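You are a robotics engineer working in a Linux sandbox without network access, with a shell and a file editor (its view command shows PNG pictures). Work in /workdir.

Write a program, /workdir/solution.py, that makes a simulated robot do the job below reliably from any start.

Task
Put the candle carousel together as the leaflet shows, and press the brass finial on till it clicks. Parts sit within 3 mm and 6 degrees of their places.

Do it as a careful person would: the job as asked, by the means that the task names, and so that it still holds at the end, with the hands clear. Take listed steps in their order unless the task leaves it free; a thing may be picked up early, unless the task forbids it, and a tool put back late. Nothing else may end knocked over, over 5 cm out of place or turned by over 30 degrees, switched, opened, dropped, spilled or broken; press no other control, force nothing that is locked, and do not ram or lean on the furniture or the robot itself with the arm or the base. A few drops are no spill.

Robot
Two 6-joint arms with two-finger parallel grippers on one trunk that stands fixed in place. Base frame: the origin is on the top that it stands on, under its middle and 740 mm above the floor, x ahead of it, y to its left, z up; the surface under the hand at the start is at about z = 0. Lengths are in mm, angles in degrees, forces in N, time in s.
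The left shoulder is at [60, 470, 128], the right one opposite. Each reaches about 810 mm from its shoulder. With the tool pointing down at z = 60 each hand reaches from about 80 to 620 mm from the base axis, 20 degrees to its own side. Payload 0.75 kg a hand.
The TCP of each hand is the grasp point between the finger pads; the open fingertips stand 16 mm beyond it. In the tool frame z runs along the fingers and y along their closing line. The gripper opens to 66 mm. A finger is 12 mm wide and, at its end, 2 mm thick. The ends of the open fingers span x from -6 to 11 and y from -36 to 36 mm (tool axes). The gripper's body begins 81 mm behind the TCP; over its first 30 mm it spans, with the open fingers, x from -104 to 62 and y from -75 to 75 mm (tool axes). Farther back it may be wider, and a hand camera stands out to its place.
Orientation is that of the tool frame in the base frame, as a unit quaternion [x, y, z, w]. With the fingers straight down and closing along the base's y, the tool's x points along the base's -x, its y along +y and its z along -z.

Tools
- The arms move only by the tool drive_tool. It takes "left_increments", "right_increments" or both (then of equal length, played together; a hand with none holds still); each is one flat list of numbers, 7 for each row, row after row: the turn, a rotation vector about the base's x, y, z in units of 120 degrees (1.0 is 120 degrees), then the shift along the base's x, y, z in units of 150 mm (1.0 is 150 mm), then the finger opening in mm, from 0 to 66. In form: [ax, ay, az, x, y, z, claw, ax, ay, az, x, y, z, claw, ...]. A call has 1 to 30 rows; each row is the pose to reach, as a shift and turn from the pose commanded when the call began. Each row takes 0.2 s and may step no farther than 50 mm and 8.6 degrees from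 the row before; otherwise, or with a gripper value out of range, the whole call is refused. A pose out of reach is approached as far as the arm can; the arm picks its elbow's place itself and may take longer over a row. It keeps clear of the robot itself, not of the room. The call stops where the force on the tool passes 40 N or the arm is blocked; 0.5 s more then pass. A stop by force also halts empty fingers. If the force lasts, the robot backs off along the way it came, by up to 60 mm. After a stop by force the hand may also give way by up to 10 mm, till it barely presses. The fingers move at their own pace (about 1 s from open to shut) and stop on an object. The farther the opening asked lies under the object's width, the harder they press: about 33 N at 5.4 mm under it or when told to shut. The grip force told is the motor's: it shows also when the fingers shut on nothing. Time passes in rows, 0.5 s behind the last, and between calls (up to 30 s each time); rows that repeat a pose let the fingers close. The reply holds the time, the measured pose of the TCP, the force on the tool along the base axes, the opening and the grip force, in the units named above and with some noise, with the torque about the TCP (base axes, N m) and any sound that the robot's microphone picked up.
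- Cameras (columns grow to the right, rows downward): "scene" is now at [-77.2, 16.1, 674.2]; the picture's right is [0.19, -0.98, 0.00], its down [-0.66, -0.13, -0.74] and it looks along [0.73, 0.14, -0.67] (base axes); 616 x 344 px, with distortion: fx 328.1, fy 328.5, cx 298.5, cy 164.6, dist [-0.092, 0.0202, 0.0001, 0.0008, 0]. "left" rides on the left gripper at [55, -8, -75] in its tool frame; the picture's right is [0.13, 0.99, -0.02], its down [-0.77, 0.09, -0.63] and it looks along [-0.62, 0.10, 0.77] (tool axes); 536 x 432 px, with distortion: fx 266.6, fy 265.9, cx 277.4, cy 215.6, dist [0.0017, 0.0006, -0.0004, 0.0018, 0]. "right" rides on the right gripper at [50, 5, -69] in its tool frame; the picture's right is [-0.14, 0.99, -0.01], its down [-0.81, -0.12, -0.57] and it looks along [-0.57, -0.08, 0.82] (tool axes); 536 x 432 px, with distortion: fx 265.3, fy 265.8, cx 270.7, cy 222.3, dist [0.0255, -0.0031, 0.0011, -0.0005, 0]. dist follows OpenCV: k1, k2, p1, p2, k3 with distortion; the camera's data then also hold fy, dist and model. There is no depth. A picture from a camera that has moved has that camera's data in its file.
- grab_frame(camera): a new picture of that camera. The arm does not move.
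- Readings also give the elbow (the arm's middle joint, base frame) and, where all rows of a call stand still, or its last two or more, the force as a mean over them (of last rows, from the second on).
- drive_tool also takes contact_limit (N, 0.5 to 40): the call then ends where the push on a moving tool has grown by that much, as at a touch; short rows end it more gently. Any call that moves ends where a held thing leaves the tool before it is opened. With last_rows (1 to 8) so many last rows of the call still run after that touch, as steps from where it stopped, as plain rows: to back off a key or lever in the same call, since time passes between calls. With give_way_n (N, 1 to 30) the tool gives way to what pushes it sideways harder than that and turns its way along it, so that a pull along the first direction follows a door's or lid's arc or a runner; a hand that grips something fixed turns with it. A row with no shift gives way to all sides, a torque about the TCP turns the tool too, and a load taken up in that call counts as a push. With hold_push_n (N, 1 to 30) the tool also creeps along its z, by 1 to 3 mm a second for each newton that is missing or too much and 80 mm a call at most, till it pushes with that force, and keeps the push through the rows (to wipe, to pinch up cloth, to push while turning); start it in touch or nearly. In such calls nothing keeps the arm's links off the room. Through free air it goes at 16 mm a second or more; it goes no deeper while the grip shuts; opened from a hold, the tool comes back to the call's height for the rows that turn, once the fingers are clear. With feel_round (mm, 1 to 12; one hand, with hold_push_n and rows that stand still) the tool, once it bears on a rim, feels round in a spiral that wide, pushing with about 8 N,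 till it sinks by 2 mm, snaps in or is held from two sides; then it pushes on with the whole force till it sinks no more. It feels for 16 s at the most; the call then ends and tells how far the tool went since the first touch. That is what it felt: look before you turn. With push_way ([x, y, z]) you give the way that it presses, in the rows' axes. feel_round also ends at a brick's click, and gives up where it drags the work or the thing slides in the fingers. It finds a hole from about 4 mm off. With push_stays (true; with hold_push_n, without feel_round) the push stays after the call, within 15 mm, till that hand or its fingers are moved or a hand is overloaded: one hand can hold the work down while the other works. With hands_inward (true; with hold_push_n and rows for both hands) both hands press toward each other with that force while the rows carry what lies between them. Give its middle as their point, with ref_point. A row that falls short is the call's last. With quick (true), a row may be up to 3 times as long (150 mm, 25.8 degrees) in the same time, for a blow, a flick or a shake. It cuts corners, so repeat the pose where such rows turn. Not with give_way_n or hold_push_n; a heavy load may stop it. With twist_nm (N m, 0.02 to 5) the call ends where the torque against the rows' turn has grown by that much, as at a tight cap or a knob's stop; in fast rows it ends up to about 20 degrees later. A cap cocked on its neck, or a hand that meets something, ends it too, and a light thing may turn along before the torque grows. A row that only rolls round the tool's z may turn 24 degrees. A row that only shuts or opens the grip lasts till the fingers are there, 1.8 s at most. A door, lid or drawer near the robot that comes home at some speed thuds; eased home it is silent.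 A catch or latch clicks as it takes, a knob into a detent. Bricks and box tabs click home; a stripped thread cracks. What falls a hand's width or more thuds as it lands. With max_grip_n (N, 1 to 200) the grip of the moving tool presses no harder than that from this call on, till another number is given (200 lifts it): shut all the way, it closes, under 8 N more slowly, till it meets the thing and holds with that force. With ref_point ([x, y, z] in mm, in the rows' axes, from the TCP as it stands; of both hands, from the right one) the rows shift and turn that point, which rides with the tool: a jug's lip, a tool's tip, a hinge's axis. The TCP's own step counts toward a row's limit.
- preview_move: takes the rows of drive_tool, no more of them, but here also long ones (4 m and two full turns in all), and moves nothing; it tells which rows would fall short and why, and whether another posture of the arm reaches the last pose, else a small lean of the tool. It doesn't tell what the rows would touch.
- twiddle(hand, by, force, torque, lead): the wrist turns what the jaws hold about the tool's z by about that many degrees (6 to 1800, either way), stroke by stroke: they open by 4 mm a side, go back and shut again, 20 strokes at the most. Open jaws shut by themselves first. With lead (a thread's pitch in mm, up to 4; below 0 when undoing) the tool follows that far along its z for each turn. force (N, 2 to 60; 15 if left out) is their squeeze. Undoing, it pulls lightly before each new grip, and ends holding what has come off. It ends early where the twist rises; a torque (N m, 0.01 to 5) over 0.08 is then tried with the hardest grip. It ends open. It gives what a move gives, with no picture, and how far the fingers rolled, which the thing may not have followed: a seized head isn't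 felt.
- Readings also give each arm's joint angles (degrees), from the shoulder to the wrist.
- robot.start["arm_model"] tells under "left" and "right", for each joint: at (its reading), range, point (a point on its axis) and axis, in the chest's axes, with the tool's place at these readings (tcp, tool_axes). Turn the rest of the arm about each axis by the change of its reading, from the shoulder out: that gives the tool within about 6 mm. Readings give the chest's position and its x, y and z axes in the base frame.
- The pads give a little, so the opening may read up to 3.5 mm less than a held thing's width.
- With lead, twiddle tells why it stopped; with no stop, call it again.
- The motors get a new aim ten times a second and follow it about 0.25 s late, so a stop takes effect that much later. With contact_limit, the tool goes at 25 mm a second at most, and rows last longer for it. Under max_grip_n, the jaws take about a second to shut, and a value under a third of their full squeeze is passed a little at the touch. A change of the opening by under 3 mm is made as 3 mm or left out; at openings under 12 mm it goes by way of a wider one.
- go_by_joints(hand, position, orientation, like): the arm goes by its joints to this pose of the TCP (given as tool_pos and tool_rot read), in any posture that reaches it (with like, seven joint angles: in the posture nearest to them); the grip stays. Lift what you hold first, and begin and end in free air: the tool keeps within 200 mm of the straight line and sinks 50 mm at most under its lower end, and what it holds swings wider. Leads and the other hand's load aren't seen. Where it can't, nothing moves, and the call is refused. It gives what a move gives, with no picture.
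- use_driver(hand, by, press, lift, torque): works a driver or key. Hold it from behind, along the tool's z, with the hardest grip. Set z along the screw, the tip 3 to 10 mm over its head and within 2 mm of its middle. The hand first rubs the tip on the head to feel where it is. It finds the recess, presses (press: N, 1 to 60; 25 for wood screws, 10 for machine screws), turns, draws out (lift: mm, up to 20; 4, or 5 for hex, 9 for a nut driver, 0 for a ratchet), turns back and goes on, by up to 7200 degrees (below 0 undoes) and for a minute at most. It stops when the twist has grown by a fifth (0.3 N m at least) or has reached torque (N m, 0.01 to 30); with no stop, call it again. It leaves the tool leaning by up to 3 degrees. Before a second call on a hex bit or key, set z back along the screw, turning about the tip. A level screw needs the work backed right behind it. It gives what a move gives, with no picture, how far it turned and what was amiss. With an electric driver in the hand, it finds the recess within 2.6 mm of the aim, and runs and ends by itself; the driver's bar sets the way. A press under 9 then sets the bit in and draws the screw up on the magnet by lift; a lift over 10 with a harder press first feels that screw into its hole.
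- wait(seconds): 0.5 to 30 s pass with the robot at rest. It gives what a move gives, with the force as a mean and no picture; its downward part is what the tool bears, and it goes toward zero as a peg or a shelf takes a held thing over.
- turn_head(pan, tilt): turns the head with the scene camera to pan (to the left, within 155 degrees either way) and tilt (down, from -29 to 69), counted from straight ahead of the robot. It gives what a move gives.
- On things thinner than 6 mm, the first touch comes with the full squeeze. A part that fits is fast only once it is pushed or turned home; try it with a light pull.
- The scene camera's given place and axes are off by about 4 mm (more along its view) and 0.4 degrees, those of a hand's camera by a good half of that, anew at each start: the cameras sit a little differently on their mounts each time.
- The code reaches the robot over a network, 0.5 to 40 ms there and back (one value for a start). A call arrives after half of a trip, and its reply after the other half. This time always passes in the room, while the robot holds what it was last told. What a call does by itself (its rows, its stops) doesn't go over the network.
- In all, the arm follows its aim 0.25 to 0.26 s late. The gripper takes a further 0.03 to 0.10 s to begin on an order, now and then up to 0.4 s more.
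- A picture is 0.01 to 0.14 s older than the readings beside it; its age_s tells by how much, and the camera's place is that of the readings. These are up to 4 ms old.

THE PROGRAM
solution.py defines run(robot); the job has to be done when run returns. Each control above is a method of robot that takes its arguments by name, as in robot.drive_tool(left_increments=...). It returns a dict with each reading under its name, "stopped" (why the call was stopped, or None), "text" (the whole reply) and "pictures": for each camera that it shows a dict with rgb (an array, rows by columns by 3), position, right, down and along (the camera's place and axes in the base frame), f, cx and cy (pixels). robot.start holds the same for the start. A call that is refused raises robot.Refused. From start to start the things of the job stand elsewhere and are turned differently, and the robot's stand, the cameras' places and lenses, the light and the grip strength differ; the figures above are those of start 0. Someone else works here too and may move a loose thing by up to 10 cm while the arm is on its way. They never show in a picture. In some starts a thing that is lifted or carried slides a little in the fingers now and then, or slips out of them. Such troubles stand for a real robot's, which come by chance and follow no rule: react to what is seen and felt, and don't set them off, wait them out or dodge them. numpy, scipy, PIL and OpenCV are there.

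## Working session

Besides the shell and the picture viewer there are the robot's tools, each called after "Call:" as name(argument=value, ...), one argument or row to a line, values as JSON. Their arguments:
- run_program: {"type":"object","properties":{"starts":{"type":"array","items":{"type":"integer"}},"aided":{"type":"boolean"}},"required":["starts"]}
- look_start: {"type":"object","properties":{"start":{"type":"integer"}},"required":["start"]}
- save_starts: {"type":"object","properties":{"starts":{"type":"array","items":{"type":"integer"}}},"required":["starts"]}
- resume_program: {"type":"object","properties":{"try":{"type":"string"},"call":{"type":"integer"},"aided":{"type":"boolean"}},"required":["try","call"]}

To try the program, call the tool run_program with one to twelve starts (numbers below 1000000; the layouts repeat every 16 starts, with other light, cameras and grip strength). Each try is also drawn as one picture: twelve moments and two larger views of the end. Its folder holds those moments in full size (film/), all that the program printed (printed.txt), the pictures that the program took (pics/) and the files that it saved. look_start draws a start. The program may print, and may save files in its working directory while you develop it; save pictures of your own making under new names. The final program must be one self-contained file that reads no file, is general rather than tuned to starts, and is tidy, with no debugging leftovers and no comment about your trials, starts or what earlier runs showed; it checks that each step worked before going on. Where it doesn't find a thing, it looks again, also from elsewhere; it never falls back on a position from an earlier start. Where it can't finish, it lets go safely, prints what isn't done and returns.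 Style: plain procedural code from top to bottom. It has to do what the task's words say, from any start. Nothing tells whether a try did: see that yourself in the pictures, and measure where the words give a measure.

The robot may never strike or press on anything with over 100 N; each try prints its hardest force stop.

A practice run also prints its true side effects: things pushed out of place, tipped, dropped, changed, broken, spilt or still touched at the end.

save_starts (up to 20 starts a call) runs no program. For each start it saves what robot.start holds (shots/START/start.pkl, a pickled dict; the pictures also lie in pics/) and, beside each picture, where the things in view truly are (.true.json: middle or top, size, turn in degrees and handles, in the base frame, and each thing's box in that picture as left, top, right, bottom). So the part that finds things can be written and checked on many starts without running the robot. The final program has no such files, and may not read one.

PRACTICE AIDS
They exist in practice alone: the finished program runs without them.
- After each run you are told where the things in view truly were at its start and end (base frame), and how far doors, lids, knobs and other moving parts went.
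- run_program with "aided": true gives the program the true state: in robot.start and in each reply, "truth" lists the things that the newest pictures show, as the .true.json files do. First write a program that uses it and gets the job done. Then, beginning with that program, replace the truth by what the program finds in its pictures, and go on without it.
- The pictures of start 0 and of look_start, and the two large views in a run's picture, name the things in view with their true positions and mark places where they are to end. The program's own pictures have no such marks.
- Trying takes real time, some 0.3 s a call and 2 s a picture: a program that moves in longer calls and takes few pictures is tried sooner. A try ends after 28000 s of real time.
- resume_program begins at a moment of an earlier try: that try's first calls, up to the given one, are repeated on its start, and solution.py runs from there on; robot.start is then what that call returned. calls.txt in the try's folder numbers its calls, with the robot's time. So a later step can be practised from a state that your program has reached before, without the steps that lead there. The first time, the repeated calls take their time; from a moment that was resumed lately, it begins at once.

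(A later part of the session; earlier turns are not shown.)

```bash
cd /workdir && wc -l dev/src/* && cat dev/src/50_seeing.py
```

```text
    81 dev/src/10_geometry.py
   122 dev/src/20_shapes.py
   128 dev/src/25_parts.py
   113 dev/src/30_kinematics.py
   169 dev/src/40_estimate.py
   218 dev/src/50_seeing.py
   267 dev/src/60_search.py
   108 dev/src/70_room.py
   167 dev/src/75_motion.py
   319 dev/src/80_looking.py
   290 dev/src/85_plans.py
   338 dev/src/90_task.py
  2320 total
# ---------------------------------------------------------------- fitting shapes to the edges in pictures

OPPONENT = np.array([[1 / 3, 1 / 3, 1 / 3], [0.8, -0.8, 0], [0.45, 0.45, -0.9]], np.float32)
GLEAM = unit(OPPONENT @ [1, 0.52, 0.07])  # the light that brass throws back
NO_MATCH = Record(quality=0.0, count=0, hits=np.zeros(0), points=np.zeros((0, 3)))


def blur(image, sigma):
    return cv2.GaussianBlur(image, (0, 0), sigma)


def read_at(image, pixels, how=cv2.INTER_LINEAR):
    return cv2.remap(image, pixels.astype(np.float32), None, how)


def new_view(world, picture, arm):
    """Keeps a picture, with the place it was taken from as a thing in the filter."""
    view = world.views.pop(0) if len(world.views) == KEPT_VIEWS else new_thing(world, "view")
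    world.views.append(view)
    if arm is None:
        put(world, view, world.head, shift(-HEAD) @ camera_reading(picture), 1, 0.1)
    else:
        put(world, view, arm.camera, np.eye(4), 0.1, 0.03)
    attach(world, view, world.table)
    view.picture, view.arm, view.colours = picture, arm, {}
    view.robot = carried(inverse(place_of(view)), np.vstack([arm_balls(a, posture(a), visible_hand(a.gap)) for a in world.arms]))
    return developed(view)


def developed(view):
    """Adds to a view its light and its edges."""
    rgb = np.asarray(view.picture["rgb"], np.float32) / 255
    view.light = blur(rgb ** 2.2, 0.6) @ OPPONENT.T
    tone = blur(rgb, 0.8) @ OPPONENT.T
    dx, dy = (cv2.Sobel(tone, -1, *way, scale=1 / 8) / (tone[..., :1] + 0.1) for way in ((1, 0), (0, 1)))
    xx, yy, xy = ((a * b).sum(2) for a, b in ((dx, dx), (dy, dy), (dx, dy)))
    view.grain = {0: np.dstack([xx - yy, 2 * xy]) / (xx + yy + 0.02 ** 2)[..., None]}
    return view


def grain(view, sigma):
    """How clearly an edge passes near each pixel, with its normal as a doubled angle."""
    if sigma not in view.grain:
        view.grain[sigma] = blur(view.grain[0], sigma) * np.float32(np.hypot(1, sigma / 2))
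    return view.grain[sigma]


def doubled(tangents):
    x, y = np.moveaxis(unit(tangents), -1, 0)
    return np.stack([y * y - x * x, -2 * x * y], -1)


def project(view, points):
    """Pixels of points that are given in the camera's frame."""
    lens, depth = view.picture, np.maximum(points[..., 2], 1e-3)
    k1, k2, p1, p2 = map(float, lens["dist"][:4])
    x, y = np.clip(points[..., 0] / depth, -1.8, 1.8), np.clip(points[..., 1] / depth, -1.4, 1.4)
    r = x * x + y * y
    gain = 1 + r * (k1 + k2 * r) + 2 * (p1 * y + p2 * x)
    return np.stack([lens["f"] * (x * gain + p2 * r) + lens["cx"], lens["fy"] * (y * gain + p1 * r) + lens["cy"]], -1)


def in_picture(view, pixels):
    return ((pixels > 5) & (pixels < np.array(view.picture["rgb"].shape[1::-1]) - 6)).all(-1)


def hidden(form, eye, points, margin=0.0):
    """Which of the points a shape hides from the eye; all in the shape's frame."""
    rays, centres = points - eye, form.centres - eye
    along, reach = unit(rays) @ centres.T, form.radii + abs(margin)
    i, j = np.nonzero(((centres ** 2).sum(1) - along ** 2 < reach ** 2) & (along - reach < norm(rays, axis=1)[:, None]))
    closing = np.einsum("kpc,kc->kp", form.normals[j], rays[i])
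    share = (form.offsets + margin - form.normals @ eye)[j] / np.where(abs(closing) < 1e-9, 1e-9, closing)
    through = np.where(closing < 0, share, 0).max(1, initial=0) < np.where(closing >= 0, share, 1).min(1, initial=1)
    return np.bincount(i[through], minlength=len(points)) > 0


def behind_balls(bulk, points):
    """Which of the points lie behind the balls, as seen from the origin."""
    along = np.clip(unit(points) @ bulk[:, :3].T, 15, norm(points, axis=1)[:, None])
    return (norm(along[..., None] * unit(points)[:, None] - bulk[:, :3], axis=2) < bulk[:, 3] + 0.7).any(1)


def behind_things(world, eye, points, but=()):
    """Which of the points in the room are hidden by known things."""
    lost = np.zeros(len(points), bool)
    for body in world.bodies:
        if body.known and not any(body is other for other in but):
            back = inverse(place_of(body))
            lost |= hidden(body.shape, apply(back, eye), apply(back, points), 0.7)
    return lost


def outline(form, eye):
    """The edge samples that face the eye or form the silhouette, and which samples do the latter."""
    sight = unit(eye - form.point)
    a, b = (sight * form.first).sum(1), (sight * form.second).sum(1)
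    rim = ((a > 0) != (b > 0)) & (form.kind <= CREASE)
    return np.nonzero(rim | ((np.minimum(a, b) > 0.1) & (form.kind > OUTLINE)))[0], rim


def showing(world, view, thing, most=400):
    """The thing's edge samples that should show in a view, about three pixels apart."""
    form, T, camera = thing.shape, place_of(thing), place_of(view)
    M = inverse(camera) @ T
    eye = inverse(M)[:3, 3]
    picks = outline(form, eye)[0]
    pixels = project(view, apply(M, form.point[picks]))
    lengths = norm(project(view, apply(M, form.point[picks] + form.along[picks])) - pixels, axis=1)
    steps = np.minimum(lengths / 3, 1) * in_picture(view, pixels)
    picks = picks[np.diff(np.floor(np.cumsum(steps * min(1, most / (steps.sum() + 1))) + 1e-6), prepend=0) > 0]
    points = form.point[picks] + 0.15 * (form.first[picks] + form.second[picks])
    if thing.name == "fingers":
        return picks
    return picks[~(hidden(form, eye, points) | behind_balls(view.robot, apply(M, points))
                   | behind_things(world, camera[:3, 3], apply(T, points), [thing]))]


def imaged(view, form, M, picks):
    """Pixels and tangents of edge samples, and how the pixels follow a shift, a turn and growth of the shape."""
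    points = form.point[picks]
    pixels = project(view, apply(M, points))
    D = np.stack([project(view, apply(M, points + way * 0.01)) - pixels for way in np.eye(3)], -1) * 100
    J = np.concatenate([D, np.cross(points[:, None], D), D @ points[..., None]], 2)
    return pixels, (D @ form.along[picks, :, None])[..., 0], J


def match_edges(view, form, M, picks, reach):
    """For each sample: how far off the picture's edge lies, how clear it is, and what moves the sample toward it."""
    pixels, tangents, J = imaged(view, form, M, picks)
    along = unit(tangents)
    across = along[:, ::-1] * [1, -1]
    across *= np.sign(np.einsum("ni,nij,nj->n", across, J[..., :3], form.outward[picks]) + 1e-9)[:, None]
    ticks = np.arange(-reach - 1, reach + 1.01, 0.5)
    spots = pixels[:, None] + across[:, None] * ticks[:, None]
    profile = sum(read_at(view.light, spots + along[:, None] * k, cv2.INTER_CUBIC) for k in (-1.2, 0, 1.2))
    slope = profile[:, 2:] - profile[:, :-2]
    if (form.paint == BRASS).all():  # its highlights would outshine its rim
        slope = slope - 0.7 * (slope @ GLEAM)[..., None] * GLEAM
    step = norm(slope, axis=2) * np.where((form.kind[picks, None] == HOLE) & (slope[..., 0] < 0), 0.4, 1)
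    clarity = np.maximum(0, (read_at(grain(view, 0), spots[:, 2:-2]) * doubled(along)[:, None]).sum(2))
    clarity *= (step[:, 1:-1] >= step[:, :-2]) & (step[:, 1:-1] > step[:, 2:])
    best, rows = (clarity * np.exp(-0.75 * (ticks[2:-2] / reach) ** 2)).argmax(1), np.arange(len(picks))
    a, b, c = (step[rows, best + k] for k in range(3))
    off = ticks[best + 2] + 0.25 * np.clip((a - c) / np.minimum(a - 2 * b + c, -1e-6), -1, 1)
    return off, clarity[rows, best], np.c_[np.einsum("ni,nij->nj", across, J), np.ones(len(picks))]


def nudged(M, d):
    return M @ twist(d[:6]) @ np.diag([1 + d[6]] * 3 + [1])


def rough_fit(world, form, sights, root):
    """Searches the whole range of doubt for the errors that lay the shape on edges."""
    flows = []
    for sight, rows in zip(sights, root):
        picks = some(sight.picks, min(150, len(sight.picks)))
        pixels, tangents, J = imaged(sight.view, form, sight.M, picks)
        flows.append((sight.view, pixels, doubled(tangents), J @ rows[:7]))
    flow = np.vstack([f[3].reshape(-1, root.shape[2]) for f in flows])
    power, ways = np.linalg.eigh(flow.T @ flow * 2 / len(flow))
    swing, ways = np.sqrt(power[power > 0.1]), ways[:, power > 0.1]
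    if swing.max(initial=0) < 1.5:
        return []
    tries = np.vstack([0 * swing, world.random.normal(size=(int(min(4000, 150 * swing.max())), len(swing)))])
    for sigma in (s for s in (6, 6, 3, 3, 3, 1.5, 1.5, 1.5) if s <= max(1.5, swing.max() / 2)):
        errs = tries @ ways.T
        score = sum((read_at(grain(view, sigma), pixels + (J @ errs.T).transpose(2, 0, 1)) * normals).sum((1, 2))
                    for view, pixels, normals, J in flows) * 2 / len(flow) - 0.004 * (errs ** 2).sum(1)
        best = tries[np.argsort(-score)[:20]]
        scatter = world.random.normal(size=(400, len(swing))) * np.minimum(0.5, 0.5 * sigma / swing)
        tries = np.vstack([best, np.repeat(best, 20, 0) + scatter])
    return [ways @ best[0]]


def fine_fit(form, sights, root, z):
    """Draws the shape onto the nearest edges, from the given errors on."""
    for reach in (4, 3, 2, 2):
        found = [match_edges(s.view, form, nudged(s.M, rows @ z), s.picks, reach) for s, rows in zip(sights, root)]
        J = np.vstack([f[2] @ rows for f, rows in zip(found, root)])
        wanted, clarity = np.hstack([f[0] for f in found]) + J @ z, np.hstack([f[1] for f in found])
        for _ in range(4):
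            weight = 2 * clarity / (1 + ((wanted - J @ z) * 4 / reach) ** 2)
            firmness = J.T @ (J * weight[:, None]) + np.eye(len(z))
            z = np.linalg.solve(firmness, J.T @ (weight * wanted))
    hits = clarity * (abs(wanted - J @ z) < 0.9)
    return Record(quality=hits.mean(), count=len(hits), errors=z, firmness=firmness, hits=hits,
                  points=np.vstack([form.point[sight.picks] for sight in sights]))


def fit(world, thing, views):
    """Lays a thing's shape on the edges in the views. Tells how well it fits; changes nothing."""
    form, T = thing.shape, place_of(thing)
    sights = [Record(view=view, picks=showing(world, view, thing), M=inverse(place_of(view)) @ T) for view in views]
    sights = [sight for sight in sights if len(sight.picks) >= 8]
    if not sights:
        return NO_MATCH
    H = np.zeros((len(sights), 8, len(world.spread)))
    H[:, :6] = [adjoint(inverse(T)) @ (leverage(world, thing) - leverage(world, sight.view)) for sight in sights]
    H[:, 6, 0] = thing.name not in FIXED_SIZE
    H = H.reshape(-1, len(world.spread))
    misfit = [*errors(0.8, 0.3), 0.02, 0.3] if thing.name in FURNITURE[1:] else [*errors(0.12, 0.1), 0.003, 0.2]
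    S = H @ world.spread @ H.T + np.diag(np.tile(misfit, len(sights)) ** 2)
    root = np.linalg.cholesky(S)
    parts = root.reshape(len(sights), 8, -1)
    starts = [np.zeros(len(S))] + rough_fit(world, form, sights, parts)
    best = max((fine_fit(form, sights, parts, z) for z in starts), key=lambda f: f.quality - 0.002 * f.errors @ f.errors)
    best.gain = np.linalg.solve(root, H @ world.spread).T
    return best


def adopt(world, match):
    """Takes a fit into the filter."""
    world.spread -= match.gain @ (np.eye(len(match.errors)) - inverse(match.firmness)) @ match.gain.T
    world.spread = (world.spread + world.spread.T) / 2
    correct(world, match.gain @ match.errors)
```

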